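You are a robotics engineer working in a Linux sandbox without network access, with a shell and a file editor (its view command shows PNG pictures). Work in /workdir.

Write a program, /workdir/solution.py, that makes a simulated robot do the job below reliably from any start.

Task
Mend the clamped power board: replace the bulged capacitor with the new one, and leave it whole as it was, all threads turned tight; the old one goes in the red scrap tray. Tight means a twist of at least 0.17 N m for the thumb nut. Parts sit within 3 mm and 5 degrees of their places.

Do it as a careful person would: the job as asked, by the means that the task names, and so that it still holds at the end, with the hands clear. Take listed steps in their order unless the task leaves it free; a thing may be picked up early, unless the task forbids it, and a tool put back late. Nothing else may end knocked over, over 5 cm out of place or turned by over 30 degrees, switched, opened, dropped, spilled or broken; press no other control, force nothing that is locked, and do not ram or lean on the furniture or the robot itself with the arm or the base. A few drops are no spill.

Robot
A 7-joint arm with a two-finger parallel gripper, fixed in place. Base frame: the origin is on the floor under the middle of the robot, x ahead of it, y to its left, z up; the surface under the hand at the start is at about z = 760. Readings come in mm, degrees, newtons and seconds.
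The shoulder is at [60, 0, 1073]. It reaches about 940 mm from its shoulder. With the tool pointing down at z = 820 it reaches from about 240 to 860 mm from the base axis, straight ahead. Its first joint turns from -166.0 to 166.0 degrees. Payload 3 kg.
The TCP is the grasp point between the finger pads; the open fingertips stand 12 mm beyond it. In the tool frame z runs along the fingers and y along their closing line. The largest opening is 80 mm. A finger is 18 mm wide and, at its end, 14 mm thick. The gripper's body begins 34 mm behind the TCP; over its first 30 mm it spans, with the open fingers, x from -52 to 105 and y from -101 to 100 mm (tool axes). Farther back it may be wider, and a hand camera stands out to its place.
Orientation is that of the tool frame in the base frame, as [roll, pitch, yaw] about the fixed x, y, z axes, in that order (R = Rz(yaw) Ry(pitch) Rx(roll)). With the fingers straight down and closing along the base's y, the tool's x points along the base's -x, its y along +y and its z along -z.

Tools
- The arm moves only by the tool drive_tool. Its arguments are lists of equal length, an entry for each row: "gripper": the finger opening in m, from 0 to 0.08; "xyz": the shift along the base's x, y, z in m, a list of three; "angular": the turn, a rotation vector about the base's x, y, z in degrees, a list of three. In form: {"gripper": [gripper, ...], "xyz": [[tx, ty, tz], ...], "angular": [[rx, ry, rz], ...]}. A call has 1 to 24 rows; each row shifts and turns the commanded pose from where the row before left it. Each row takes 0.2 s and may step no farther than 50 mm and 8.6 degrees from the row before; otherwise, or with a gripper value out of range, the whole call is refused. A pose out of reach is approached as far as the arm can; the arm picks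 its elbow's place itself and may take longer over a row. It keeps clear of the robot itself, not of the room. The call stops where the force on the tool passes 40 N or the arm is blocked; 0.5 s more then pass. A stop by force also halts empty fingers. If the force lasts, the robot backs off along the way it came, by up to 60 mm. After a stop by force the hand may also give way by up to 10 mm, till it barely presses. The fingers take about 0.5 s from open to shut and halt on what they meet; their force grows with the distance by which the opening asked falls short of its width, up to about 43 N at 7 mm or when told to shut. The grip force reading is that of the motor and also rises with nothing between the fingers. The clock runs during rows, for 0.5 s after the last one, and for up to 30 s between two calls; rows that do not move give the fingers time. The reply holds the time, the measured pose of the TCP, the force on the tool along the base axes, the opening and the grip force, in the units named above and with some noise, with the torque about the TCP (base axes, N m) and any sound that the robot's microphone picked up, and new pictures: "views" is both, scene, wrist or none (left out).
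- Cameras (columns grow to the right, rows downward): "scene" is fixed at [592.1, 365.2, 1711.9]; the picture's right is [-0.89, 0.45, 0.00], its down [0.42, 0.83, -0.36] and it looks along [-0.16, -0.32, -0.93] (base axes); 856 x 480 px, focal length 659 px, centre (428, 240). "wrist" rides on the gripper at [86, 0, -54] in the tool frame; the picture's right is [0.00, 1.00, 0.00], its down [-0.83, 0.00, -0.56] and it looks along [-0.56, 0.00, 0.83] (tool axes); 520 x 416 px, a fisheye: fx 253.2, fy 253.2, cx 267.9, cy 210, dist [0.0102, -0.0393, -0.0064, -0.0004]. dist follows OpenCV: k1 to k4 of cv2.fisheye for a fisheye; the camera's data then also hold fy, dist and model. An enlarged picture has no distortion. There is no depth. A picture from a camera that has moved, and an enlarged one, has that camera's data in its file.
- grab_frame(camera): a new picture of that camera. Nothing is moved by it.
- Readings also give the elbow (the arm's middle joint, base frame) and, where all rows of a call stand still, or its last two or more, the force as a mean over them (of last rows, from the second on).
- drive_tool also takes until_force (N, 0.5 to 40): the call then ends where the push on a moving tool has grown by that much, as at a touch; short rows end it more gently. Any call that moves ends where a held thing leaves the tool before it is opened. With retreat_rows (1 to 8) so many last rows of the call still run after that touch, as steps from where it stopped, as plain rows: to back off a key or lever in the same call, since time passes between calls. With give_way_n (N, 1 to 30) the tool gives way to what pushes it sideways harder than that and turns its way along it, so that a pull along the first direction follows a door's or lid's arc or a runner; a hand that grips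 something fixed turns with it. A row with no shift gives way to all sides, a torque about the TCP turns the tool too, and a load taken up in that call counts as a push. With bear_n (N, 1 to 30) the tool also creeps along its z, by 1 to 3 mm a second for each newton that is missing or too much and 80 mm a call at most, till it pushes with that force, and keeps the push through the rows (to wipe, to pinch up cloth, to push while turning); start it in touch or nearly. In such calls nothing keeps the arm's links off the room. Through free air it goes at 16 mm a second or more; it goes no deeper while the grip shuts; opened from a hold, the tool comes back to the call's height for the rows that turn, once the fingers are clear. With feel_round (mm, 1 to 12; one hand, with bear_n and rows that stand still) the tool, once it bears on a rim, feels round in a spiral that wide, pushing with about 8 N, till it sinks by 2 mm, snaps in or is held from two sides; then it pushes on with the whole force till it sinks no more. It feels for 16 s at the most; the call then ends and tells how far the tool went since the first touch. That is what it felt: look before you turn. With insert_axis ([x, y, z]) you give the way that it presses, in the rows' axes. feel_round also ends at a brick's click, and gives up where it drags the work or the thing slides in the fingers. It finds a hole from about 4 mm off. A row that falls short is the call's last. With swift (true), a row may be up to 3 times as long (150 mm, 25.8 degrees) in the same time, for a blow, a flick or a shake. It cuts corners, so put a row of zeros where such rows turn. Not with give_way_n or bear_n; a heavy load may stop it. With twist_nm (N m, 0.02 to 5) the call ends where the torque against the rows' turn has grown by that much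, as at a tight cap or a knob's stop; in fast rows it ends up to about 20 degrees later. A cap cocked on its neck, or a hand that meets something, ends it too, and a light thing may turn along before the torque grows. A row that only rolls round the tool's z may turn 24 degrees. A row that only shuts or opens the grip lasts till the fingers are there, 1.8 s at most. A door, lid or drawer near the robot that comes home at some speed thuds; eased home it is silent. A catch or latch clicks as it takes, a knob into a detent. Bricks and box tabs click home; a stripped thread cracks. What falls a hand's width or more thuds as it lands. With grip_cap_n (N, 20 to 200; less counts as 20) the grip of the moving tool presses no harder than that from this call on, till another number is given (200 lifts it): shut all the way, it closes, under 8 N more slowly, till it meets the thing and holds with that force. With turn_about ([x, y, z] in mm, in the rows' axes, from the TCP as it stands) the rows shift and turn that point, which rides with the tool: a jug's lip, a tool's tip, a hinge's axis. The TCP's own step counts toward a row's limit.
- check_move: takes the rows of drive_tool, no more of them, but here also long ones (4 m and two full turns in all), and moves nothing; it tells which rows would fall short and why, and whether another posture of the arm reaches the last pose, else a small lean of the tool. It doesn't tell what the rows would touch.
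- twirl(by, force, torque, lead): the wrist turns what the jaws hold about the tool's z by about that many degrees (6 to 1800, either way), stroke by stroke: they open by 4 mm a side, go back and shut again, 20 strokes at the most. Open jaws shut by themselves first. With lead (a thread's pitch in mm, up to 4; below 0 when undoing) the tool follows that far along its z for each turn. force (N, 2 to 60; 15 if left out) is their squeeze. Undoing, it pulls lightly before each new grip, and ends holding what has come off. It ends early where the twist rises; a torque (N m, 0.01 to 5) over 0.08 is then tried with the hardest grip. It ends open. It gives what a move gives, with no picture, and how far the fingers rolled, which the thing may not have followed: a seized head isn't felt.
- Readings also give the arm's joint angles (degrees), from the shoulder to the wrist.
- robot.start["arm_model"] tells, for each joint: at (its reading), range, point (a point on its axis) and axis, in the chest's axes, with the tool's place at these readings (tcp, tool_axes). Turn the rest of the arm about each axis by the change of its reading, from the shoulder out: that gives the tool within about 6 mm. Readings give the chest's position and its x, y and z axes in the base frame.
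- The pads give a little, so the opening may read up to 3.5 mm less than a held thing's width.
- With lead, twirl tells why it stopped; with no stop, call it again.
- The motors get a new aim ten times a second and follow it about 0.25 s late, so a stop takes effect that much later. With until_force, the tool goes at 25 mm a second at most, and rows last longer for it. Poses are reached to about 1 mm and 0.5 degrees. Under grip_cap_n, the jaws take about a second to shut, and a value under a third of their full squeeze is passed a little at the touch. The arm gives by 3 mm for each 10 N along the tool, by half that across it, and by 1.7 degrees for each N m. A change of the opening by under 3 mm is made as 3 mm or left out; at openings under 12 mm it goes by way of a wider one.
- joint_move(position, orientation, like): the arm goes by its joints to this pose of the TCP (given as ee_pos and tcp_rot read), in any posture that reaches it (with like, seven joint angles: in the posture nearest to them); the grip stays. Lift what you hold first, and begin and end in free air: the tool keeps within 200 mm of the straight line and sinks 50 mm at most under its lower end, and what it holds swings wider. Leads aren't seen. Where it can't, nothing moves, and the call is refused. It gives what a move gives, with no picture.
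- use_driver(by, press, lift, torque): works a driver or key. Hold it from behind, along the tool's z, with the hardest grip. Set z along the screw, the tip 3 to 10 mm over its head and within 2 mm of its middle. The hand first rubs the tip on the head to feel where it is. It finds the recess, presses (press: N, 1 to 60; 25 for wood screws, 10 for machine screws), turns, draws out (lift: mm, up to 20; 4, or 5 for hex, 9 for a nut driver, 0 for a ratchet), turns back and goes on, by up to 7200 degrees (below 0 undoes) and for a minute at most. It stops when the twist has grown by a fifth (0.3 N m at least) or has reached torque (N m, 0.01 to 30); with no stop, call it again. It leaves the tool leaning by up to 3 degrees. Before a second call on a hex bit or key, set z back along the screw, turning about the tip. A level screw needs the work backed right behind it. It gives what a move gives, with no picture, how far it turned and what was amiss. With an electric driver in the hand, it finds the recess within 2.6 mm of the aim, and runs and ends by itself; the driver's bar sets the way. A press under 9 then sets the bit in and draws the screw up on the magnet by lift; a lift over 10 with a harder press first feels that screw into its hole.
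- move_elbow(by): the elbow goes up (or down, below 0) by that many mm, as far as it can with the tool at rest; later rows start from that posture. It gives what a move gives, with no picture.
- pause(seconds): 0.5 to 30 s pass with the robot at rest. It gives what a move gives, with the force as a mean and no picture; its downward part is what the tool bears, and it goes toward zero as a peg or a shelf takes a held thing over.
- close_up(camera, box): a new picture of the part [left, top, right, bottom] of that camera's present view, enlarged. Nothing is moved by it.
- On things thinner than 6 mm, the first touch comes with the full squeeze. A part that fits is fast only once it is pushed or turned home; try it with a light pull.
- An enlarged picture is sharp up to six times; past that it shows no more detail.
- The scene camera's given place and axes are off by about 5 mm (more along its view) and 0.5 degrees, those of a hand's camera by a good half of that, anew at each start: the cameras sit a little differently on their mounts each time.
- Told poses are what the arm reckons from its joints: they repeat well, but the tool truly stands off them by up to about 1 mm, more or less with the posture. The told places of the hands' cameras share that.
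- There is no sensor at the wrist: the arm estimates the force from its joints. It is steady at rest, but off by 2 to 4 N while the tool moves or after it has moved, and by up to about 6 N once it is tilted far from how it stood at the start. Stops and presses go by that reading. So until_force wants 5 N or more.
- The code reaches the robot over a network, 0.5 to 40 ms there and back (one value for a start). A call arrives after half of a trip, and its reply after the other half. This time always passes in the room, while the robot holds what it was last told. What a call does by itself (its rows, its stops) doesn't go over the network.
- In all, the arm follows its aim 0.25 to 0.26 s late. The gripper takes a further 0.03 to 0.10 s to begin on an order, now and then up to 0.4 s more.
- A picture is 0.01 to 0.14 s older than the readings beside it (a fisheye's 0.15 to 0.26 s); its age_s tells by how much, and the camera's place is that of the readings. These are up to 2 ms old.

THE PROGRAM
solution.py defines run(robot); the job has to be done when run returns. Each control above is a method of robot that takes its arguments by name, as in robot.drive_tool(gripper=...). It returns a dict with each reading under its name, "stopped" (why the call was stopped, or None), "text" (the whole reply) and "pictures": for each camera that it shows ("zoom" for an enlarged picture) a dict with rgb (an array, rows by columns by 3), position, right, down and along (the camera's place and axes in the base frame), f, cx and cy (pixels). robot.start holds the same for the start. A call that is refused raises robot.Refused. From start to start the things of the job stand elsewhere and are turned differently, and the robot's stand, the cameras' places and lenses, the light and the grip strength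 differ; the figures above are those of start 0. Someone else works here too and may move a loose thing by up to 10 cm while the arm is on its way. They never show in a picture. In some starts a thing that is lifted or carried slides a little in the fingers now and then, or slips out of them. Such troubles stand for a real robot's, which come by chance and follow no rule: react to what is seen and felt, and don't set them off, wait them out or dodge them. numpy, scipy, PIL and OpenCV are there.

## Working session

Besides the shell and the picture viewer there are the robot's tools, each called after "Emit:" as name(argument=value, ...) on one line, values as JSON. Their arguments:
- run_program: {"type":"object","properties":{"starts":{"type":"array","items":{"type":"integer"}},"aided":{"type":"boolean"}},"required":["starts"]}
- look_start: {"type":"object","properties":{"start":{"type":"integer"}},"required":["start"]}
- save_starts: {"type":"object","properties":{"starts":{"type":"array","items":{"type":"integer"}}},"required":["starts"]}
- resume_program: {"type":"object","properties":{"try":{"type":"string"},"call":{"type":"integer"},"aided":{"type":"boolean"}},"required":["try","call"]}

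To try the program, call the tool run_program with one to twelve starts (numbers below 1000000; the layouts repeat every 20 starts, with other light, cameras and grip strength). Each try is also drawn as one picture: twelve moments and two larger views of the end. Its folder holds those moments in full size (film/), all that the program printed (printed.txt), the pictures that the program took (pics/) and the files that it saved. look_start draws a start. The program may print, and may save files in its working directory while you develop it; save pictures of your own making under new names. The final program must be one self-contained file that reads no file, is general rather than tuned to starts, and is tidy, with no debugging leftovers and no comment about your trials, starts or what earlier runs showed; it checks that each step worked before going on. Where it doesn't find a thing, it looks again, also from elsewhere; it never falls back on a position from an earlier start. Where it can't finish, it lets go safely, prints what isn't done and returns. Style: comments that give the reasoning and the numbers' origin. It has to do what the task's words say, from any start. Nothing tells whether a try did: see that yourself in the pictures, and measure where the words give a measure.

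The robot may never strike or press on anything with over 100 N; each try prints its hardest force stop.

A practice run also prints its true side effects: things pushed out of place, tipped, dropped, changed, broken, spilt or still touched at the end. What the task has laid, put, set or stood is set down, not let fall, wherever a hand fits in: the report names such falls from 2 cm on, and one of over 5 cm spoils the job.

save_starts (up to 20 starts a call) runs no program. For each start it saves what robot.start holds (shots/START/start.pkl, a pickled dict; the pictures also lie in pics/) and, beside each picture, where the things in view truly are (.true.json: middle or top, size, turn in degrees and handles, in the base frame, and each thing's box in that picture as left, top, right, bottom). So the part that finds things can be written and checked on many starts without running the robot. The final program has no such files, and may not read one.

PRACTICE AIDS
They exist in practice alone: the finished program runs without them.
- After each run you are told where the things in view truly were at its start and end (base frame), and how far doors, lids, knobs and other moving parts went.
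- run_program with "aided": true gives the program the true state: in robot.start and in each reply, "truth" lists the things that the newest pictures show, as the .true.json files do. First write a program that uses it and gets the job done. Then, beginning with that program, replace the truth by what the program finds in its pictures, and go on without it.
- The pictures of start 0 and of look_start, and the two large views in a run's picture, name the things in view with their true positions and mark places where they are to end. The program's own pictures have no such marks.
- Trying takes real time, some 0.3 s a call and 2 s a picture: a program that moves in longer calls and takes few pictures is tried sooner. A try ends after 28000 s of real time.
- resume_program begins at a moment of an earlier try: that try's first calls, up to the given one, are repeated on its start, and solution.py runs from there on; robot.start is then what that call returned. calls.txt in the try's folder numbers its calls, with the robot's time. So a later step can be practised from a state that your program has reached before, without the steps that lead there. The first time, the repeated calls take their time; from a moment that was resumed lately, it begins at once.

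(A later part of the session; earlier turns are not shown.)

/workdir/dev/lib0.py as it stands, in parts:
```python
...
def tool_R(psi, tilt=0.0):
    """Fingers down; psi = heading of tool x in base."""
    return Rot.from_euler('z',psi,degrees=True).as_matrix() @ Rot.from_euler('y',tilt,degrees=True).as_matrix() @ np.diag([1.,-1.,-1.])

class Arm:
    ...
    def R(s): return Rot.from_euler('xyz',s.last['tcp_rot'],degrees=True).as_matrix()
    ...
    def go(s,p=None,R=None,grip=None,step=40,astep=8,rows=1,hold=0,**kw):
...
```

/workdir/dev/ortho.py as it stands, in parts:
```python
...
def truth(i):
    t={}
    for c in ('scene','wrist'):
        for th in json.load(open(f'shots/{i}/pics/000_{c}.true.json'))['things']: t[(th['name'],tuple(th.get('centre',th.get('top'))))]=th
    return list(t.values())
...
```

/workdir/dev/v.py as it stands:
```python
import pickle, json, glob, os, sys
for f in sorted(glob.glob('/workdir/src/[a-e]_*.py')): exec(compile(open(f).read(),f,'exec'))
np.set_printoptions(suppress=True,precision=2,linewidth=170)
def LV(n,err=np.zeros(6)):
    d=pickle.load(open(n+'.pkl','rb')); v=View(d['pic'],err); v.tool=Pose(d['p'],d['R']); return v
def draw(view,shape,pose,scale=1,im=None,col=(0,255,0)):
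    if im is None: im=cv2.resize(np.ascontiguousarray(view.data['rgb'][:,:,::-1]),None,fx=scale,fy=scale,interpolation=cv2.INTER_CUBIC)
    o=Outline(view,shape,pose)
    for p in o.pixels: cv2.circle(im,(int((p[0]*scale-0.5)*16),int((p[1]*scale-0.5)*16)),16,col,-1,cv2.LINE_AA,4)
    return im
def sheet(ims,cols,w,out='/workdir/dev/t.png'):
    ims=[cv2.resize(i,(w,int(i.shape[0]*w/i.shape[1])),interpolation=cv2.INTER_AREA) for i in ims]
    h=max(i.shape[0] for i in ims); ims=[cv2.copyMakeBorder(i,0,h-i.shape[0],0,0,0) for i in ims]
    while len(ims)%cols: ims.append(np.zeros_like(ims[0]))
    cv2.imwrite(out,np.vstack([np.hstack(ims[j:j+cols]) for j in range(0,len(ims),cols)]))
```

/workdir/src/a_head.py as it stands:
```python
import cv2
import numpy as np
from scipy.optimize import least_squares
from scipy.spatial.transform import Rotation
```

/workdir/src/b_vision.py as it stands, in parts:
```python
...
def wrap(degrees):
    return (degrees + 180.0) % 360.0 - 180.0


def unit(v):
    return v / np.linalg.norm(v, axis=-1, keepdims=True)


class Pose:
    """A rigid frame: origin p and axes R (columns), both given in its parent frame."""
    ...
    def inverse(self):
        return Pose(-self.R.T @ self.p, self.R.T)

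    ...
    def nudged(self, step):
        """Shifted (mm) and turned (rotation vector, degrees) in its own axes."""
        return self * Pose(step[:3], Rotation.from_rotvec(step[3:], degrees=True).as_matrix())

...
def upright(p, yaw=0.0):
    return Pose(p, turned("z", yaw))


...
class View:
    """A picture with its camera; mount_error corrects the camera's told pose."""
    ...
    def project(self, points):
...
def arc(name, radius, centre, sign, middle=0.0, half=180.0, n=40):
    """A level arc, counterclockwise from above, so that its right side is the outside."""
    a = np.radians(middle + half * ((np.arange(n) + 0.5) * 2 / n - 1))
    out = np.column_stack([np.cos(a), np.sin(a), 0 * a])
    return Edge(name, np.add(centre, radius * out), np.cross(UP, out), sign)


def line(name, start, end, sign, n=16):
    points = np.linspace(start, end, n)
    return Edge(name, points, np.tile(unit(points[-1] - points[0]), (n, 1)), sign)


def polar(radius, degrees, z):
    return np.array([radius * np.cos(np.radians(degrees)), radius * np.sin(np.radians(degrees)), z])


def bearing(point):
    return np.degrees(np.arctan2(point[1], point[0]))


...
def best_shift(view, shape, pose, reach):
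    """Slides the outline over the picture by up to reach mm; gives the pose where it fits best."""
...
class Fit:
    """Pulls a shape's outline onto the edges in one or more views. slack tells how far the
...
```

View /workdir/dev/t.png

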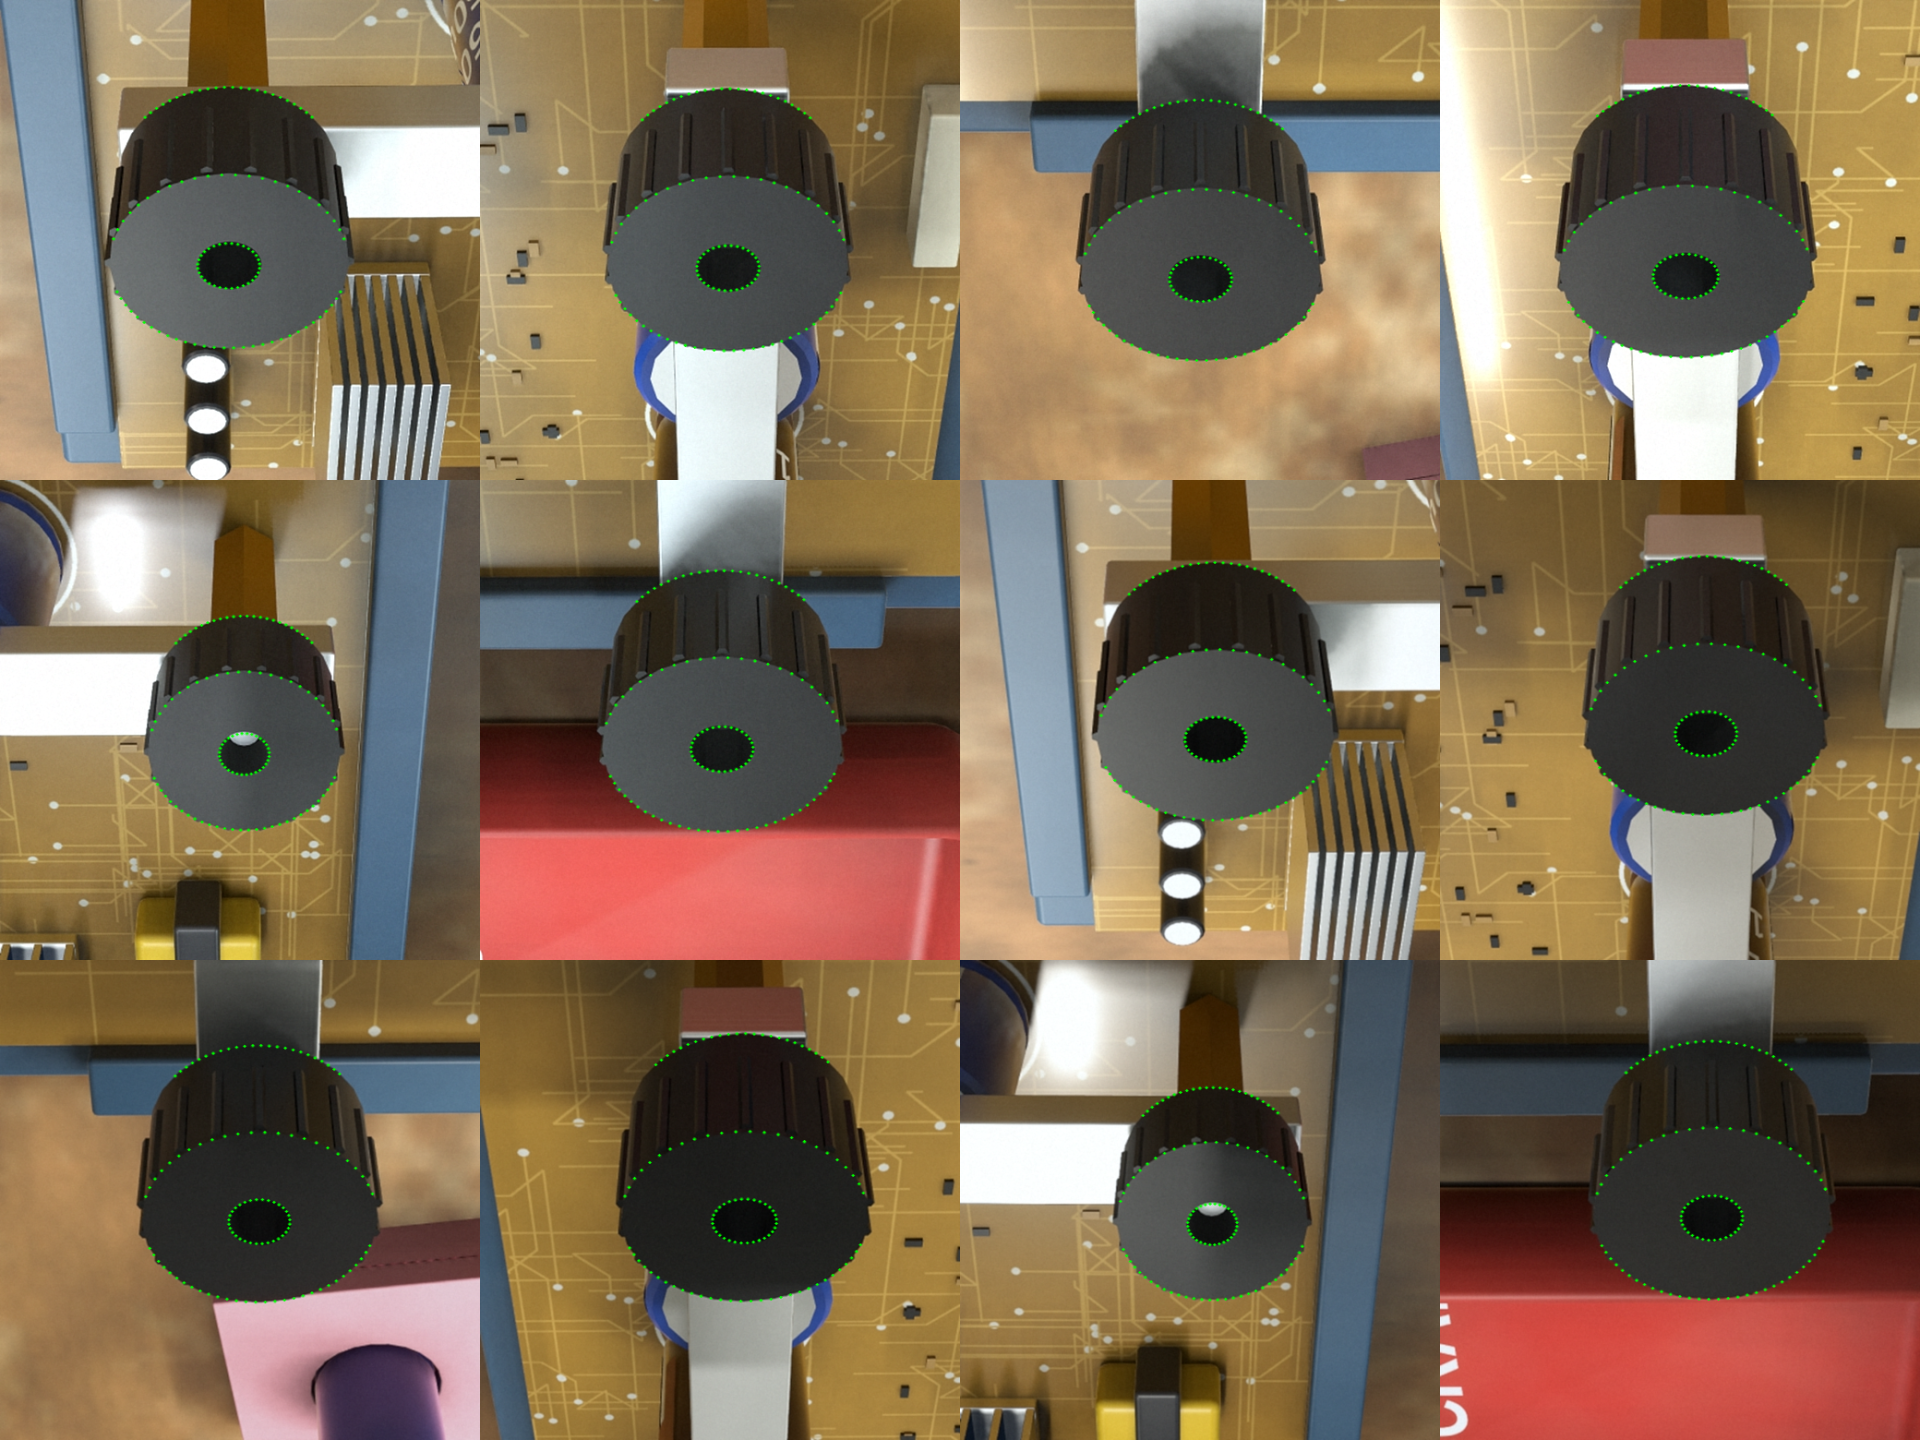

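```bash
cd /workdir; cat > dev/t2.py <<'E'
exec(open('/workdir/dev/v.py').read())
def nut(eye,rh=3.19,rt=11.9,rb=11.9,h=14):
    b=bearing(eye)
    return [arc('hole',rh,(0,0,0),1,n=32),arc('far',rt,(0,0,0),0,b+180,75,30),arc('near',rt,(0,0,0),0,b,75,24),arc('foot',rb,(0,0,-h),0,b,50,24)]
cal={}
for d in sorted(glob.glob('runs/013_*')):
    T=json.load(open(d+'/truth.json')); bar=[t for t in T if t['name']=='hold-down bar'][0]
    B=upright(np.array(bar['centre'])*[1,1,0],bar['yaw'])
    obs=[]
    for n in ['00','01','03','10','11','12']:
        v=LV(d+'/nut'+n); g=upright(B([94 if n[0]=='0' else -94,0,848]))
        p,s=best_shift(v,nut,g,10)
        f=Fit([v],nut,p,[5,5,5,0,0,0])
        obs.append((int(n[0]),v.told,v.told.inverse()(f.pose.p)))
    def res(x):
        r=[x[:3]/2,x[3:6]/0.3,[(x[8]-848)/0.7,(x[11]-x[8])/0.3,x[12]/0.01]]
        for i,c,m in obs:
            e=c.nudged(x[:6]).inverse()(x[6+3*i:9+3*i])-m*(1+x[12]); u=unit(m); a=e@u
            r+=[(e-a*u)/0.12,[a/0.3]]
        return np.concatenate(r)
    x0=np.r_[np.zeros(6),B([94,0,848]),B([-94,0,848]),0]
    s=least_squares(res,x0,x_scale=np.r_[np.ones(12),0.01]); x=s.x; r=res(x)[9:].reshape(-1,4)
    cal[d]=x
    print(d[-2:],x[:6],B.inverse()(x[6:9]),B.inverse()(x[9:12]),'L %.2f'%np.linalg.norm(x[6:9]-x[9:12]),'sc %.4f'%x[12],'lat',np.linalg.norm(r[:,:3],axis=1)*0.12,'dep',r[:,3]*0.3)
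pickle.dump(cal,open('dev/cal013.pkl','wb'))
E
python dev/t2.py
```

```text
21 [ 0.3   1.08 -0.87  0.39 -0.63 -0.41] [ 96.    -0.69 847.87] [-92.35  -0.21 848.25] L 188.35 sc 0.0096 lat [0.58 0.37 0.21 0.16 0.23 0.17] dep [ 0.31 -0.06  0.35 -0.07 -0.07 -0.38]
22 [-3.39  0.26 -0.69 -0.1   0.06  0.16] [ 95.75  -1.26 847.9 ] [-93.03  -0.6  847.77] L 188.78 sc 0.0077 lat [0.21 0.17 0.24 0.12 0.04 0.06] dep [ 0.12 -0.54 -0.02  0.06  0.27  0.1 ]
23 [-0.04 -1.19 -0.03 -0.44 -0.1  -0.07] [ 94.51   0.16 848.06] [-93.52   0.42 848.16] L 188.03 sc 0.0034 lat [0.16 0.05 0.22 0.1  0.07 0.19] dep [ 0.27 -0.32  0.17 -0.36  0.41 -0.27]
24 [ 0.08 -0.26  0.44 -0.05  0.04  0.02] [ 93.77  -0.68 848.06] [-94.22  -0.79 848.13] L 187.98 sc 0.0032 lat [0.09 0.1  0.03 0.05 0.02 0.08] dep [ 0.08  0.05  0.06 -0.17  0.05 -0.08]
25 [ 1.2  -2.25  1.67 -0.2   0.01 -0.05] [ 93.25  -0.76 848.32] [-94.91  -0.6  848.48] L 188.16 sc -0.0036 lat [0.06 0.01 0.06 0.02 0.08 0.12] dep [-0.11 -0.09  0.04 -0.36  0.03  0.43]
27 [-2.46  0.24 -2.73  0.04  0.34  0.31] [ 94.68   0.4  847.7 ] [-93.5    0.21 847.69] L 188.18 sc 0.0120 lat [0.14 0.06 0.17 0.2  0.1  0.25] dep [ 0.03  0.28  0.11 -0.9   0.03  0.47]
29 [ 3.32 -0.72 -1.32 -0.08 -0.15 -0.26] [ 92.85   0.35 847.92] [-95.33   0.35 847.9 ] L 188.18 sc 0.0065 lat [0.29 0.17 0.28 0.04 0.08 0.04] dep [ 0.17  0.04  0.06 -0.49  0.21 -0.01]
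30 [ 0.27  0.4  -0.68 -0.32  0.01  0.02] [ 93.07   1.66 847.92] [-94.55   1.6  848.02] L 187.62 sc 0.0010 lat [0.23 0.24 0.23 0.08 0.04 0.02] dep [ 0.2  -0.24 -0.12 -0.03  0.29 -0.18]
33 [ 0.62  1.25  5.45 -0.34 -0.27 -0.21] [ 95.06  -2.33 848.48] [-93.05  -1.89 848.46] L 188.11 sc 0.0006 lat [0.02 0.04 0.06 0.07 0.11 0.13] dep [ 0.13 -0.03  0.05 -0.32 -0.08  0.27]
34 [ 2.68 -1.77  1.51  0.1   0.25  0.06] [ 94.66   0.36 848.27] [-93.18   0.38 848.14] L 187.84 sc 0.0056 lat [0.06 0.11 0.1  0.06 0.05 0.07] dep [ 0.04  0.03  0.21 -0.16 -0.02 -0.05]
37 [ 0.61 -1.55 -1.54  0.55 -0.05 -0.07] [ 94.38  -0.79 847.95] [-93.63  -0.49 848.2 ] L 188.02 sc 0.0062 lat [0.08 0.09 0.14 0.16 0.13 0.05] dep [ 0.02  0.06  0.38  0.16 -0.1  -0.44]
38 [-1.52 -1.75 -4.73  0.23 -0.15 -0.03] [ 94.55  -0.27 847.68] [-93.84  -0.05 847.93] L 188.39 sc -0.0003 lat [0.44 0.27 0.16 0.03 0.08 0.08] dep [-0.49 -0.02  0.56 -0.35  0.06  0.22]
```

```bash
cd /workdir; cat > dev/t3.py <<'E'
exec(open('/workdir/dev/v.py').read())
cal=pickle.load(open('dev/cal013.pkl','rb'))
P=dict(rd=10.1,ro=12.35,zo=-1.3,rs=12.45,ph=18,rn=12.4)
def mk(stripe=True,**k):
    q=dict(P,**k)
    def cap(eye):
        b=bearing(eye); side=np.degrees(np.arccos(min(1,q['rs']/np.hypot(*eye[:2]))))
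        E=[arc('disc',q['rd'],(0,0,0),-1,n=48),arc('far',q['ro'],(0,0,q['zo']),0,b+180,80,24),
           line('sideA',polar(q['rs'],b+side,-28),polar(q['rs'],b+side,-4),0),line('sideB',polar(q['rs'],b-side,-4),polar(q['rs'],b-side,-28),0)]
        if stripe:
            for nm,a,s in(('stA',-90-q['ph'],1),('stB',-90+q['ph'],-1)):
                if abs(wrap(a-b))<side-12: E.append(line(nm,polar(q['rs'],a,-28),polar(q['rs'],a,-4),s))
        return E
    return cap
ims=[]; allm={}
for d in sorted(cal):
    T=json.load(open(d+'/truth.json')); c=[t for t in T if t['name']=='new capacitor'][0]
    g=upright(np.array(c['centre'])*[1,1,0]+[0,0,806],c['yaw']); out=[]
    vs=[LV(d+'/new'+n,cal[d][:6]) for n in '01']
    for i,v in enumerate(vs):
        p,s=best_shift(v,mk(False),g,10)
        f=Fit([v],mk(),p,[5,5,5,0,0,10],(20,14,10,7,5,4,4))
        out+=[f.pose.p-g.p,round(wrap(f.pose.yaw-g.yaw),2),round(f.share,2)]
        if d[-2:] in('21','27','30','34'): ims.append(draw(v,mk(),f.pose))
    f=Fit(vs,mk(),f.pose,[5,5,5,0,0,10],(10,7,5,4,4)); names=np.concatenate([o.names for o in f.outlines])
    for k in f.shares: allm.setdefault(str(k),[]).append(np.median(f.misses[names==k]))
    print(d[-2:],*out,f.pose.p-g.p)
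sheet(ims,4,480)
for k in sorted(allm): print(k,np.mean(allm[k]).round(2),np.std(allm[k]).round(2))
E
python dev/t3.py
```

```text
21 [ 1.49 -1.49 -0.85] 1.48 0.65 [ 1.29 -0.61 -0.2 ] -0.1 0.77 [ 1.53 -0.71  0.13]
22 [ 0.04 -2.42  0.3 ] -0.49 0.79 [ 0.89 -3.21  1.02] -0.77 0.82 [ 0.5  -2.31 -0.24]
23 [ 0.34 -1.33  0.83] -0.72 0.85 [ 1.   -1.44  0.78] -1.45 0.72 [ 0.8  -0.85 -0.05]
24 [-0.9   0.04 -0.2 ] 0.02 0.65 [-0.76 -0.1  -0.54] -1.01 0.74 [-0.77 -0.09 -0.44]
25 [-1.15 -0.16  0.31] -0.38 0.71 [-1.31  0.28  0.1 ] -1.89 0.71 [-1.19 -0.18  0.55]
27 [ 0.03 -1.04 -0.24] -0.43 0.77 [ 1.82 -2.02  0.17] -1.78 0.81 [ 1.68 -1.69 -0.31]
29 [-0.55  1.11 -0.23] 0.05 0.85 [0.43 0.5  0.97] -0.0 0.82 [ 0.07  1.24 -0.08]
30 [-0.21  0.87 -1.39] -0.29 0.79 [0.83 1.81 0.26] -0.43 0.78 [0.81 1.87 0.19]
33 [-1.77 -2.15  0.49] -0.4 0.72 [-1.25 -2.58  1.16] -0.0 0.76 [-1.51 -1.85  0.14]
34 [ 0.37 -0.44  0.05] 0.18 0.68 [ 0.59 -1.24  0.84] -0.76 0.79 [ 0.75 -0.49 -0.05]
37 [ 0.65 -0.76  0.  ] -0.28 0.7 [ 0.89 -0.65  0.11] -1.49 0.8 [ 0.7  -0.66 -0.13]
38 [ 0.58 -1.04 -0.47] 0.0 0.77 [ 0.27 -1.44  0.06] -1.24 0.78 [ 0.26 -1.44  0.11]
disc -0.26 0.35
far 1.31 0.51
sideA -0.07 0.38
sideB 0.44 0.73
stA -0.99 0.95
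stB 0.32 0.51
```

View /workdir/dev/t.png

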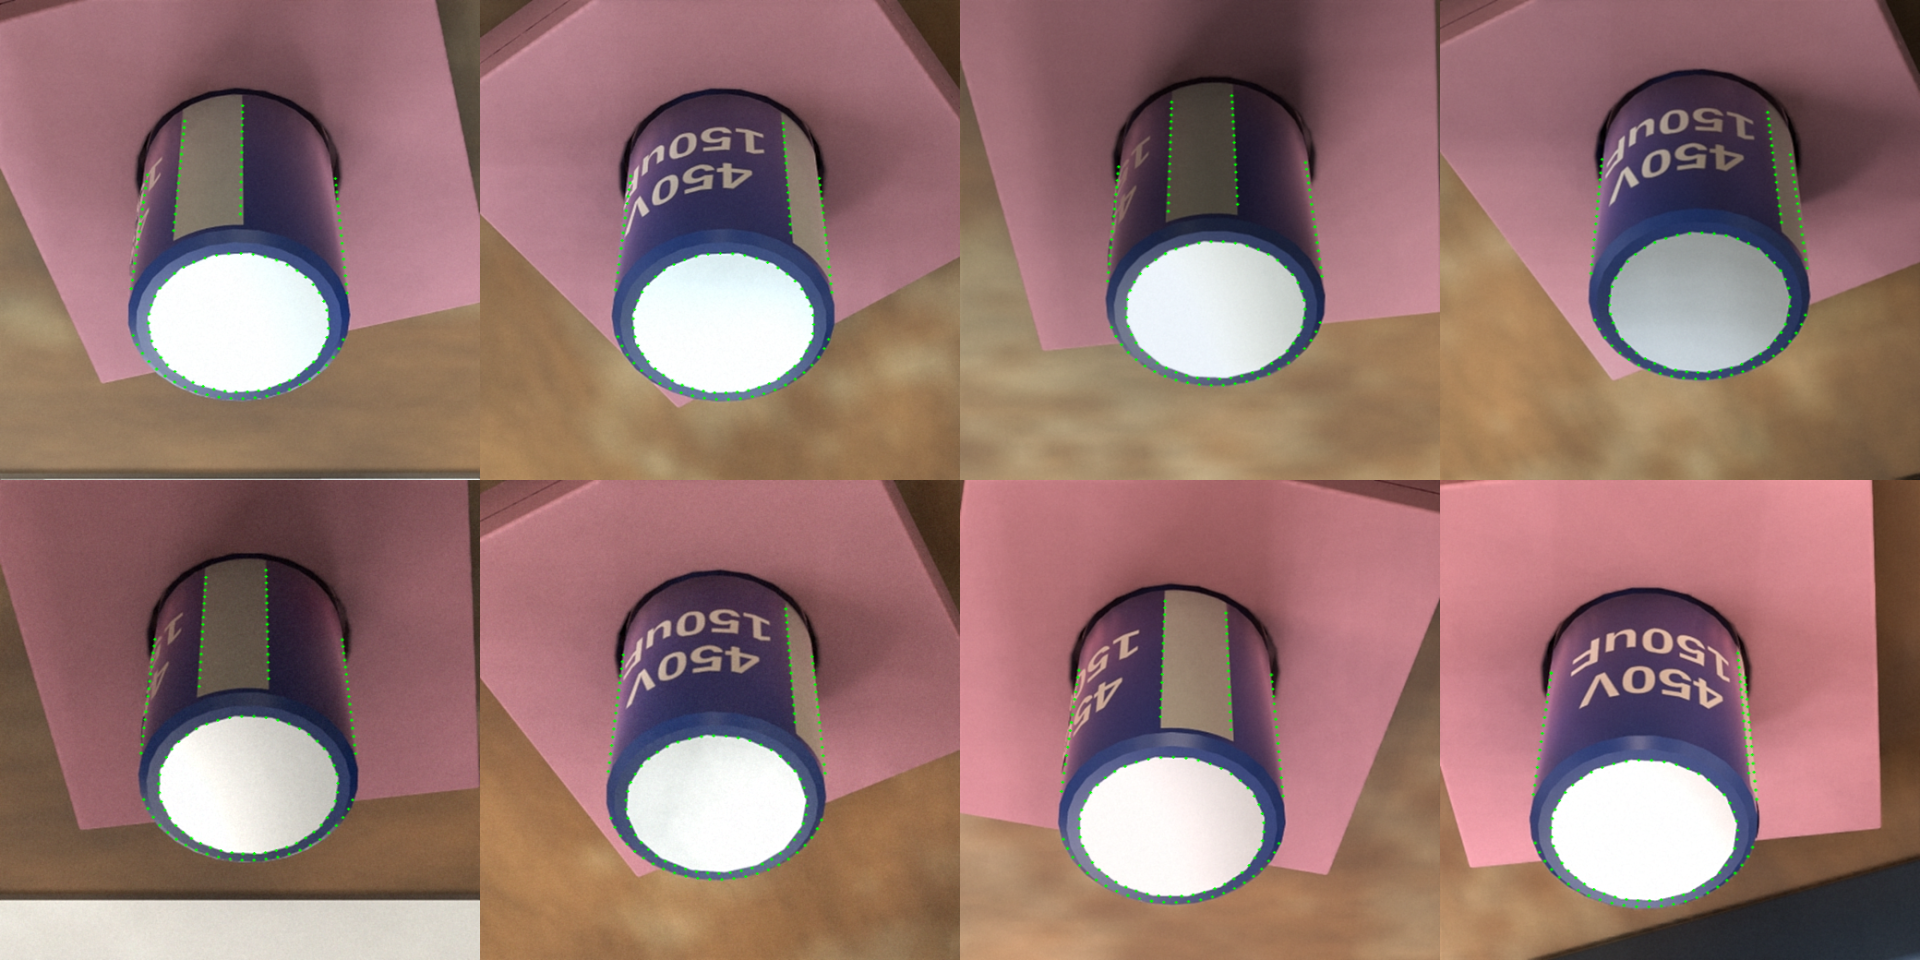

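```bash
cd /workdir; python - <<'E'
exec(open('/workdir/dev/v.py').read())
a=cv2.imread('runs/013_start25/new1.png')[200:500,110:410]; b=cv2.imread('runs/007_start0/newheld2.png')[220:520,110:410]; c=cv2.imread('runs/007_start0/newheld2.png')[0:300,90:390]; d=cv2.imread('runs/010_start0/barheld_z.png')[0:330,100:430]
sheet([cv2.resize((255*(i/255.)**0.7).astype(np.uint8),(720,720),interpolation=cv2.INTER_CUBIC) for i in (a,b,c,d)],2,720)
E
```

```text
(no output)
```

View /workdir/dev/t.png

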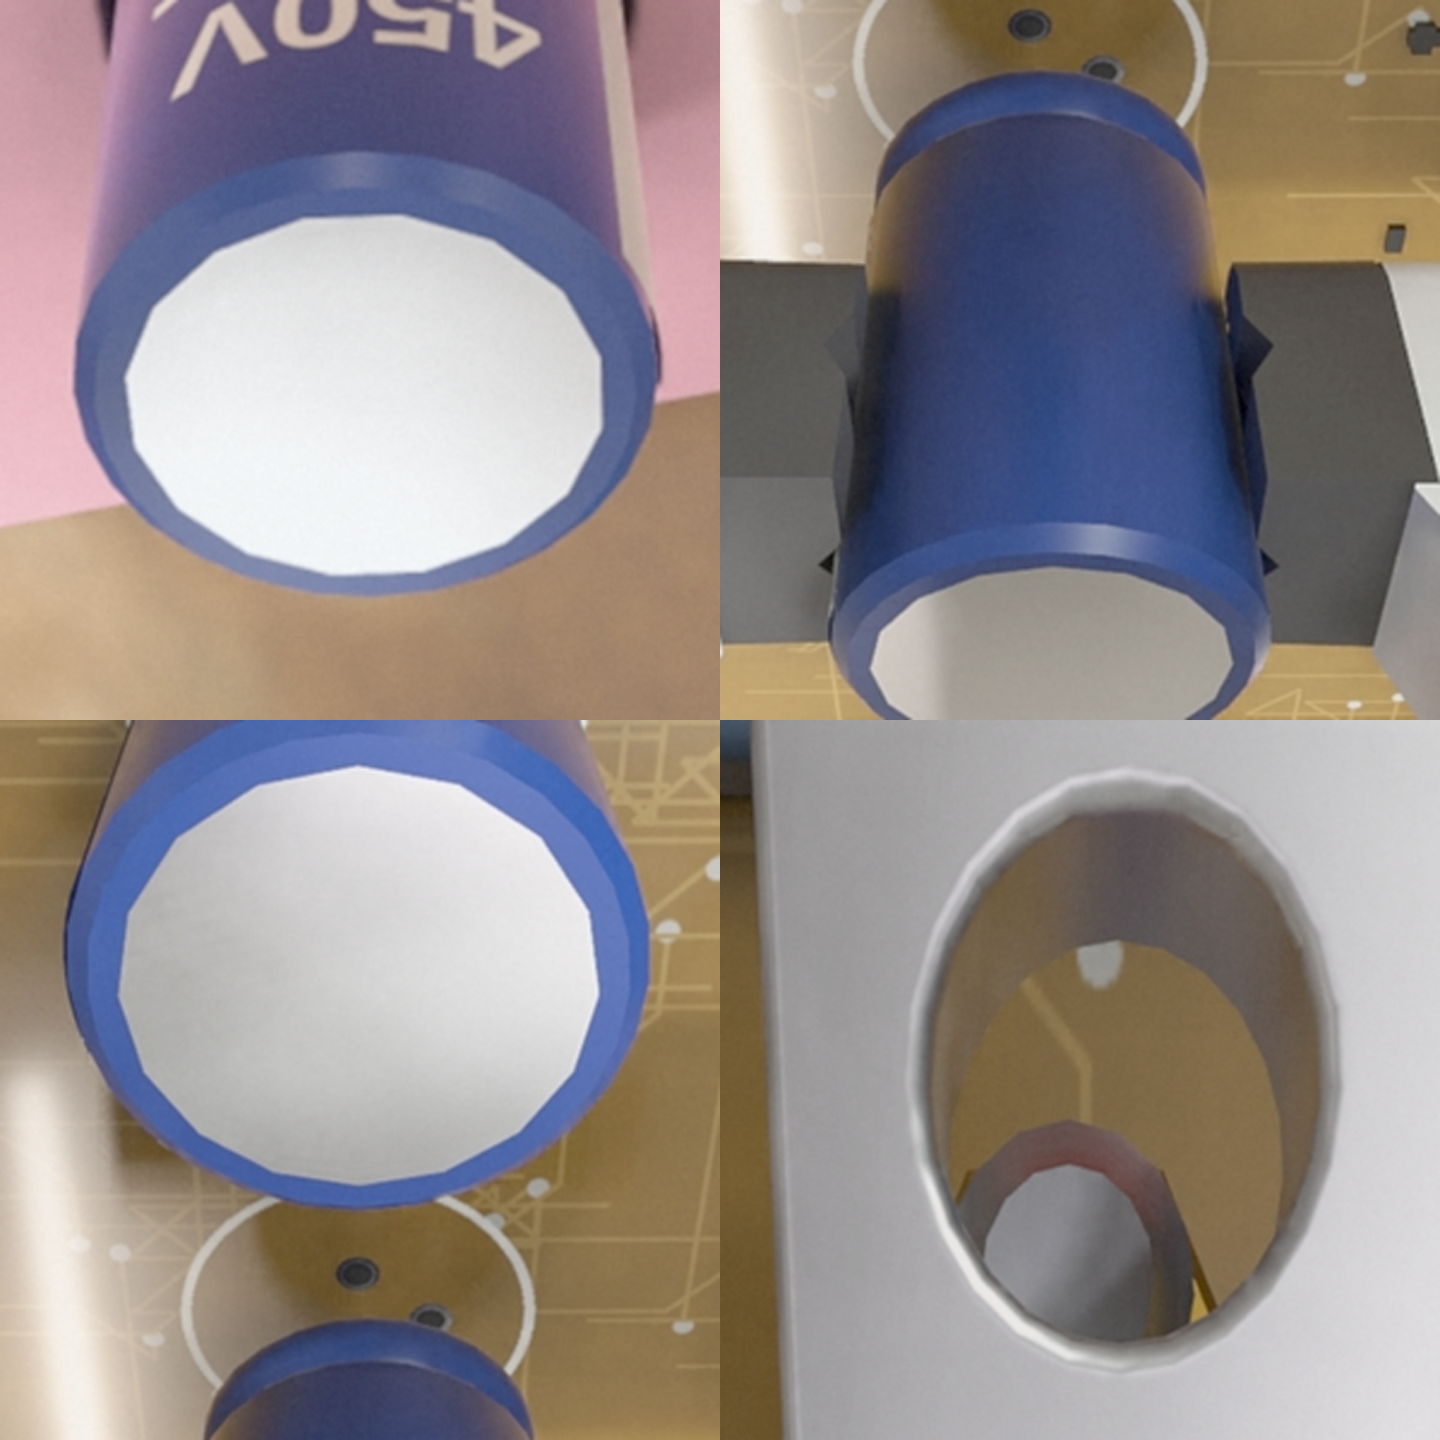

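```bash
cd /workdir; cat > dev/t3.py <<'E'
exec(open('/workdir/dev/v.py').read())
cal=pickle.load(open('dev/cal013.pkl','rb'))
P=dict(rd=10.25,ro=11.5,zo=0,rs=12.45,ph=18.3,rn=12.45,zn=-1.0)
def mk(stripe=True,**k):
    q=dict(P,**k)
    def cap(eye):
        b=bearing(eye); side=np.degrees(np.arccos(min(1,q['rs']/np.hypot(*eye[:2]))))
        cs=[polar(q['rd'],a*360/14,0) for a in range(15)]
        E=[line('disc',0.8*a+0.2*c,0.2*a+0.8*c,-1,3) for a,c in zip(cs,cs[1:])]
        E+=[arc('far',q['ro'],(0,0,q['zo']),0,b+180,35,12),arc('near',q['rn'],(0,0,q['zn']),0,b,50,14),arc('rimA',q['rn'],(0,0,q['zn']),0,b+100,14,8),arc('rimB',q['rn'],(0,0,q['zn']),0,b-100,14,8),
           line('sideA',polar(q['rs'],b+side,-24),polar(q['rs'],b+side,-4),0),line('sideB',polar(q['rs'],b-side,-4),polar(q['rs'],b-side,-24),0)]
        if stripe:
            for nm,a,s in(('stA',-90-q['ph'],1),('stB',-90+q['ph'],-1)):
                if abs(wrap(a-b))<side-12: E.append(line(nm,polar(q['rs'],a,-28),polar(q['rs'],a,-4),s))
        return E
    return cap
ims=[]; allm={}
for d in sorted(cal):
    T=json.load(open(d+'/truth.json')); c=[t for t in T if t['name']=='new capacitor'][0]
    g=upright(np.array(c['centre'])*[1,1,0]+[0,0,806],c['yaw']); out=[]
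    vs=[LV(d+'/new'+n,cal[d][:6]) for n in '01']; ps=[]
    for i,v in enumerate(vs):
        p,s=best_shift(v,mk(False),g,10)
        f=Fit([v],mk(),p,[5,5,5,0,0,10],(20,14,10,7,5,4,4))
        out+=[f.pose.p-g.p,round(wrap(f.pose.yaw-g.yaw),2),round(f.share,2)]
        names=f.outlines[0].names
        for k in f.shares: allm.setdefault(str(k)+str(i),[]).append(np.median(f.misses[names==k]))
    f=Fit(vs,mk(),f.pose,[5,5,5,0,0,10],(10,7,5,4,4)); names=np.concatenate([o.names for o in f.outlines])
    for k in f.shares: allm.setdefault(str(k),[]).append(np.median(f.misses[names==k]))
    print(d[-2:],*out,f.pose.p-g.p)
for k in sorted(allm): print(k,np.mean(allm[k]).round(2),np.std(allm[k]).round(2),end=' | ')
E
python dev/t3.py; cat > dev/t4.py <<'E'
exec(open('/workdir/dev/v.py').read())
B=upright([551.7,98.9,0],-45)
def sock(eye,ri=14.3,ro=15.1,rh=1.2,rp=1.8):
    E=[arc('in',ri,(0,0,0),1,n=48),arc('out',ro,(0,0,0),-1,n=48)]
    for i,c in enumerate(((5,0,0),(-5,0,0),(0,6,0))): E+=[arc('h%d'%i,rh,c,1,n=12)]
    return E
v=LV('runs/006_start0/socket')
p,s=best_shift(v,sock,upright(B([0,0,790]),-45),8); f=Fit([v],sock,p,[5,5,5,0,0,5],(10,7,5,4,4))
print();print(s,B.inverse()(f.pose.p),f.pose.yaw,f.shares,[(str(k),np.median(f.misses[f.outlines[0].names==k]).round(2)) for k in f.shares],v.focal/np.linalg.norm(v.camera.p-f.pose.p))
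ims=[draw(v,sock,f.pose,1.5)]
def bar(eye,w=6.5,L=106,rh=3.4):
    return [line('e1',(-L+3,-w,0),(L-3,-w,0),0,50),line('e2',(L-3,w,0),(-L+3,w,0),0,50),line('x1',(L,-5,0),(L,5,0),0,8),line('x2',(-L,5,0),(-L,-5,0),0,8),arc('h1',rh,(94,0,0),1,n=32),arc('h2',rh,(-94,0,0),1,n=32)]
for n in ('barheld','barheld_z'):
    v=LV('runs/010_start0/'+n); g=v.tool*Pose([0,0,5],np.diag([1.,-1,-1]))
    f=Fit([v],bar,g,[3,2,2,1,1,1],(40,20,14,10,7,5,4,4) if 'z' in n else (10,7,5,3,3)); h=v.tool.inverse()*f.pose
    print(h.p,Rotation.from_matrix(h.R@np.diag([1.,-1,-1])).as_rotvec(degrees=True),f.shares,v.focal,v.centre)
    ims.append(draw(v,bar,f.pose,1.5))
sheet(ims,3,640)
E
python dev/t4.py
```

```text
21 [ 1.47 -1.83 -0.48] 1.5 0.82 [ 1.52 -0.66  0.04] -0.42 0.87 [ 1.81 -0.76  0.36]
22 [-0.03 -2.5   0.34] -0.21 0.93 [ 0.67 -2.66  0.12] -1.94 0.89 [ 0.43 -2.18 -0.41]
23 [ 0.65 -0.97  0.07] -0.78 0.89 [ 0.79 -0.86 -0.13] -4.35 0.78 [ 0.79 -0.85 -0.14]
24 [-1.    0.04 -0.18] 0.34 0.87 [-0.77 -0.12 -0.59] -1.29 0.8 [-0.79 -0.13 -0.52]
25 [-1.13 -0.15  0.18] -0.77 0.94 [-1.39  0.51 -0.27] -2.99 0.84 [-1.19 -0.17  0.35]
27 [ 0.12 -0.9  -0.6 ] -0.14 0.87 [ 1.83 -2.02  0.03] -2.16 0.89 [ 1.83 -2.01  0.02]
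29 [-0.48  1.21 -0.46] -0.11 0.92 [0.25 0.85 0.32] -2.23 0.95 [-0.21  1.5  -0.82]
30 [-0.29  0.79 -1.33] 0.11 0.9 [ 0.58  2.5  -0.78] -1.68 0.83 [ 0.61  2.43 -0.7 ]
33 [-1.81 -2.2   0.49] -0.81 0.91 [-1.33 -2.32  0.71] -2.23 0.86 [-1.53 -1.92  0.14]
34 [ 0.24 -0.43  0.12] -0.14 0.89 [ 0.64 -1.19  0.67] -1.68 0.9 [ 0.73 -0.43 -0.34]
37 [ 0.66 -0.91  0.07] 0.11 0.91 [ 0.6  -0.53 -0.46] -2.22 0.88 [ 0.68 -0.57 -0.33]
38 [ 0.56 -1.06 -0.53] -0.36 0.89 [ 0.2  -1.24 -0.29] -2.5 0.89 [ 0.26 -1.43 -0.03]
disc 0.19 0.3 | disc0 0.14 0.09 | disc1 0.12 0.1 | far -0.05 0.3 | far0 -0.25 0.2 | far1 -0.3 0.13 | near 0.31 0.51 | near0 0.11 0.18 | near1 0.13 0.17 | rimA -0.03 0.34 | rimA0 -0.33 0.16 | rimA1 -0.1 0.09 | rimB -0.08 0.57 | rimB0 -0.26 0.16 | rimB1 -0.31 0.31 | sideA -0.34 0.46 | sideA0 -0.38 0.44 | sideA1 -0.32 0.5 | sideB 0.03 0.62 | sideB0 -0.53 0.65 | sideB1 1.09 0.95 | stA -0.4 0.41 | stA0 -0.43 0.15 | stA1 -2.95 0.0 | stB -0.07 0.43 | stB0 0.39 0.17 | stB1 0.01 0.11 | 
0.7021999558221138 [ -1.22  -0.99 787.06] -44.90306529929126 {np.str_('out'): np.float64(1.0), np.str_('in'): np.float64(1.0), np.str_('h2'): np.float64(0.16666666666666666), np.str_('h0'): np.float64(0.5), np.str_('h1'): np.float64(0.3333333333333333)} [('out', np.float64(0.54)), ('in', np.float64(-0.57)), ('h2', np.float64(-1.98)), ('h0', np.float64(-0.3)), ('h1', np.float64(-0.35))] [10.08 10.08]
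[ 1.88 -0.09  3.87] [-0.   -0.56  0.14] {np.str_('e1'): np.float64(0.96), np.str_('x1'): np.float64(0.0), np.str_('x2'): np.float64(1.0), np.str_('h2'): np.float64(1.0), np.str_('e2'): np.float64(0.94), np.str_('h1'): np.float64(0.46875)} [253.2 253.2] [267.9 210. ]
[1.89 0.02 4.94] [0.01 0.07 0.04] {np.str_('e1'): np.float64(0.08), np.str_('x1'): np.float64(0.0), np.str_('x2'): np.float64(0.0), np.str_('h2'): np.float64(0.0), np.str_('e2'): np.float64(0.08), np.str_('h1'): np.float64(0.28125)} [1064.6 1064.6] [ 247.4 1213.4]
```

View /workdir/dev/t.png

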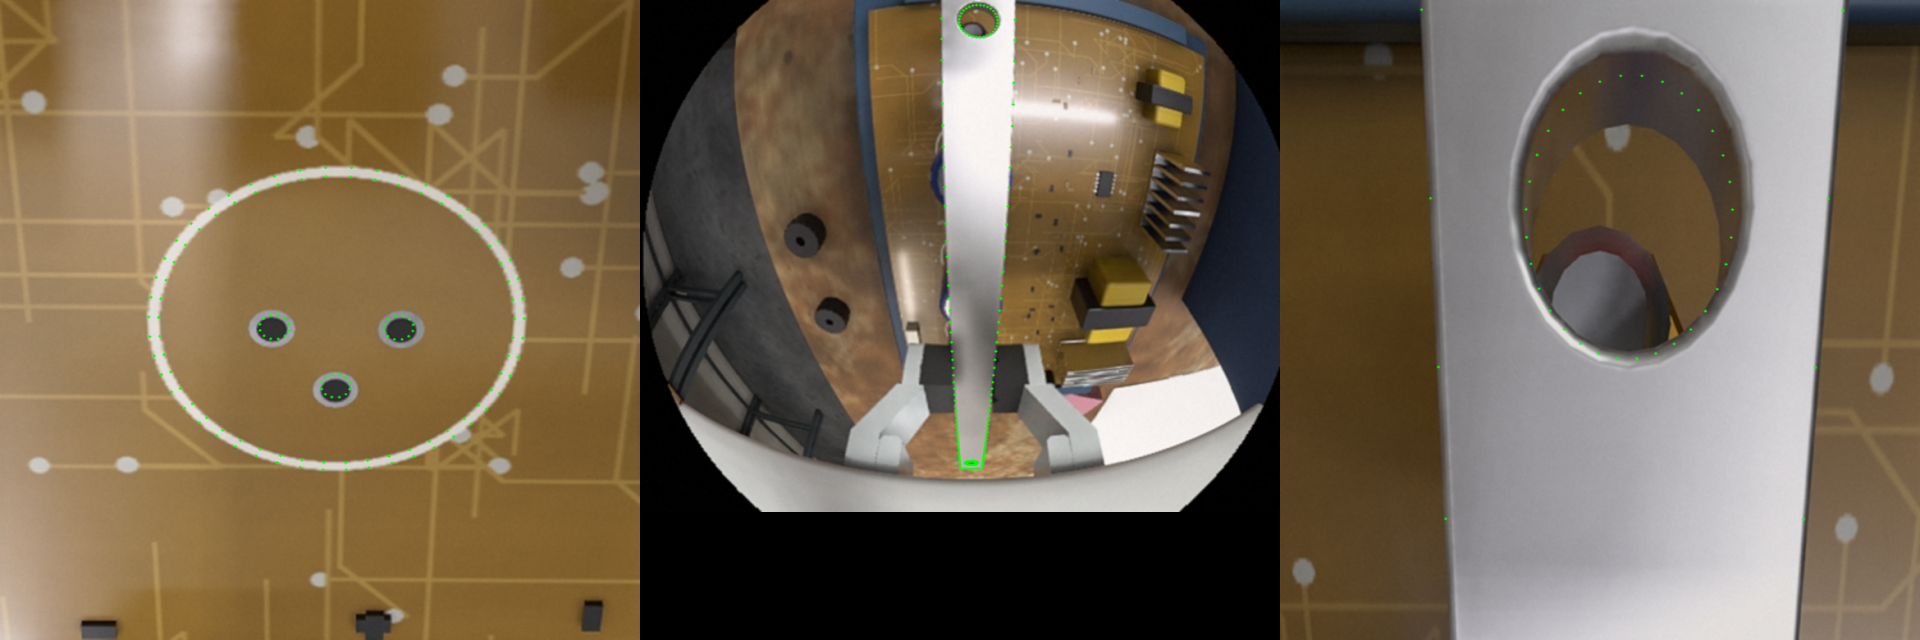

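```bash
cd /workdir; cat > dev/e11.py <<'E'
def nut(eye,rh=3.19,rt=11.9,rb=11.9,h=14):
    b=bearing(eye)
    return [arc('hole',rh,(0,0,0),1,n=32),arc('far',rt,(0,0,0),0,b+180,75,30),arc('near',rt,(0,0,0),0,b,75,24),arc('foot',rb,(0,0,-h),0,b,50,24)]
def run(robot):
    np.set_printoptions(suppress=True,precision=2,linewidth=200)
    a=Arm(robot); a.note=lambda r,tag='': (setattr(a,'last',r),r)[1]
    log=open('log.txt','w')
    T=robot.start['truth']
    bar=[t for t in T if t['name']=='hold-down bar'][0]; c=np.array(bar['centre']); th=bar['yaw']
    B=upright(c*[1,1,0],th); ref=robot.start['pictures']['wrist']
    mount=Pose(a.p,a.R).inverse()*View(ref).told
    def look(tag):
        v=View(ref); v.camera=Pose(a.p,a.R)*mount; u=v.project(B([94,0,843]))
        r=robot.close_up(camera='wrist',box=[int(u[0]-48),int(u[1]-48),int(u[0]+48),int(u[1]+48)])
        v=View(r['pictures']['zoom']); p,s=best_shift(v,nut,upright(B([94,0,848])),8); f=Fit([v],nut,p,[5,5,5,0,0,0])
        tool=v.told*mount.inverse()
        print(tag,'t',r.get('time'),'age',v.data['age_s'],'nut',B.inverse()(f.pose.p),'tool',B.inverse()(tool.p),Rotation.from_matrix(a.cR.T@tool.R).as_rotvec(degrees=True),a.last['joint angles'],file=log)
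    a.go(B([0,-30,1060]),tool_R(th-90)); a.go(B([0,0,880]))
    for fr in ((0,0,880),(180,0,880),(94,0,950),(94,-80,880)):
        a.go(B(fr)); a.go(B([94,0,880])); look(str(fr))
        for k in range(3): a.go(hold=0,rows=1); look('   ')
    for h in (0,-90,-180,-90):
        a.go(R=tool_R(th+h)); look('h%d'%h); a.go(rows=3); look('   ')
E
cat dev/lib0.py src/a_head.py src/b_vision.py dev/e11.py > solution.py
```

```text
(no output)
```

Emit:
run_program(starts=[21,30], aided=true)

```text
start 21: the program ran to its end; ended at 42 s after 54 calls; force stops 0; side effects: none; picture: runs/015_start21/film.png
truly, at the start (base frame, mm): hold-down bar middle [220.0, 410.0, 830.0], turned 0.0 degrees; new capacitor middle [476.0, 485.0, 785.0], turned 16.0 degrees; thumb nut middle [126.0, 410.0, 841.0], turned 0.0 degrees; thumb nut middle [314.0, 410.0, 841.0], turned 0.0 degrees; bulged capacitor middle [220.0, 410.0, 806.0], turned 0.0 degrees; scrap top [-5.0, 430.0, 764.0], turned 0.0 degrees; capacitor holder middle [476.0, 485.0, 768.0], turned 16.0 degrees; small parts cabinet middle [110.0, 655.0, 884.0], turned 180.0 degrees
truly, at the end (base frame, mm): hold-down bar middle [220.0, 410.0, 830.0], turned 0.0 degrees; new capacitor middle [476.0, 485.0, 785.0], turned 16.0 degrees; thumb nut middle [126.0, 410.0, 841.0], turned 0.0 degrees; thumb nut middle [314.0, 410.0, 841.0], turned 0.0 degrees; bulged capacitor middle [220.0, 410.0, 806.0], turned 0.0 degrees; scrap top [-5.0, 430.0, 764.0], turned 0.0 degrees; capacitor holder middle [476.0, 485.0, 768.0], turned 16.0 degrees; small parts cabinet middle [110.0, 655.0, 884.0], turned 180.0 degrees; red scrap tray middle [-5.0, 430.0, 775.0], turned 0.0 degrees

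start 30: the program ran to its end; ended at 40 s after 54 calls; force stops 0; side effects: none; picture: runs/015_start30/film.png
truly, at the start (base frame, mm): hold-down bar middle [552.0, 240.0, 830.0], turned -45.0 degrees; new capacitor middle [773.0, 139.0, 785.0], turned -37.0 degrees; thumb nut middle [485.0, 307.0, 841.0], turned -45.0 degrees; thumb nut middle [618.0, 174.0, 841.0], turned -45.0 degrees; bulged capacitor middle [552.0, 240.0, 806.0], turned -45.0 degrees; scrap top [407.0, 414.0, 764.0], turned -45.0 degrees; red scrap tray middle [407.0, 414.0, 775.0], turned -45.0 degrees; small parts cabinet middle [647.0, 491.0, 884.0], turned 135.0 degrees
truly, at the end (base frame, mm): hold-down bar middle [552.0, 240.0, 830.0], turned -45.0 degrees; new capacitor middle [773.0, 139.0, 785.0], turned -37.0 degrees; thumb nut middle [485.0, 307.0, 841.0], turned -45.0 degrees; thumb nut middle [618.0, 174.0, 841.0], turned -45.0 degrees; bulged capacitor middle [552.0, 240.0, 806.0], turned -45.0 degrees; scrap top [407.0, 414.0, 764.0], turned -45.0 degrees; capacitor holder middle [773.0, 139.0, 768.0], turned -37.0 degrees; small parts cabinet middle [647.0, 491.0, 884.0], turned 135.0 degrees; red scrap tray middle [407.0, 414.0, 775.0], turned -45.0 degrees
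```

```bash
cd /workdir; cat runs/014_*/log.txt
```

```text
cat: 'runs/014_*/log.txt': No such file or directory
```

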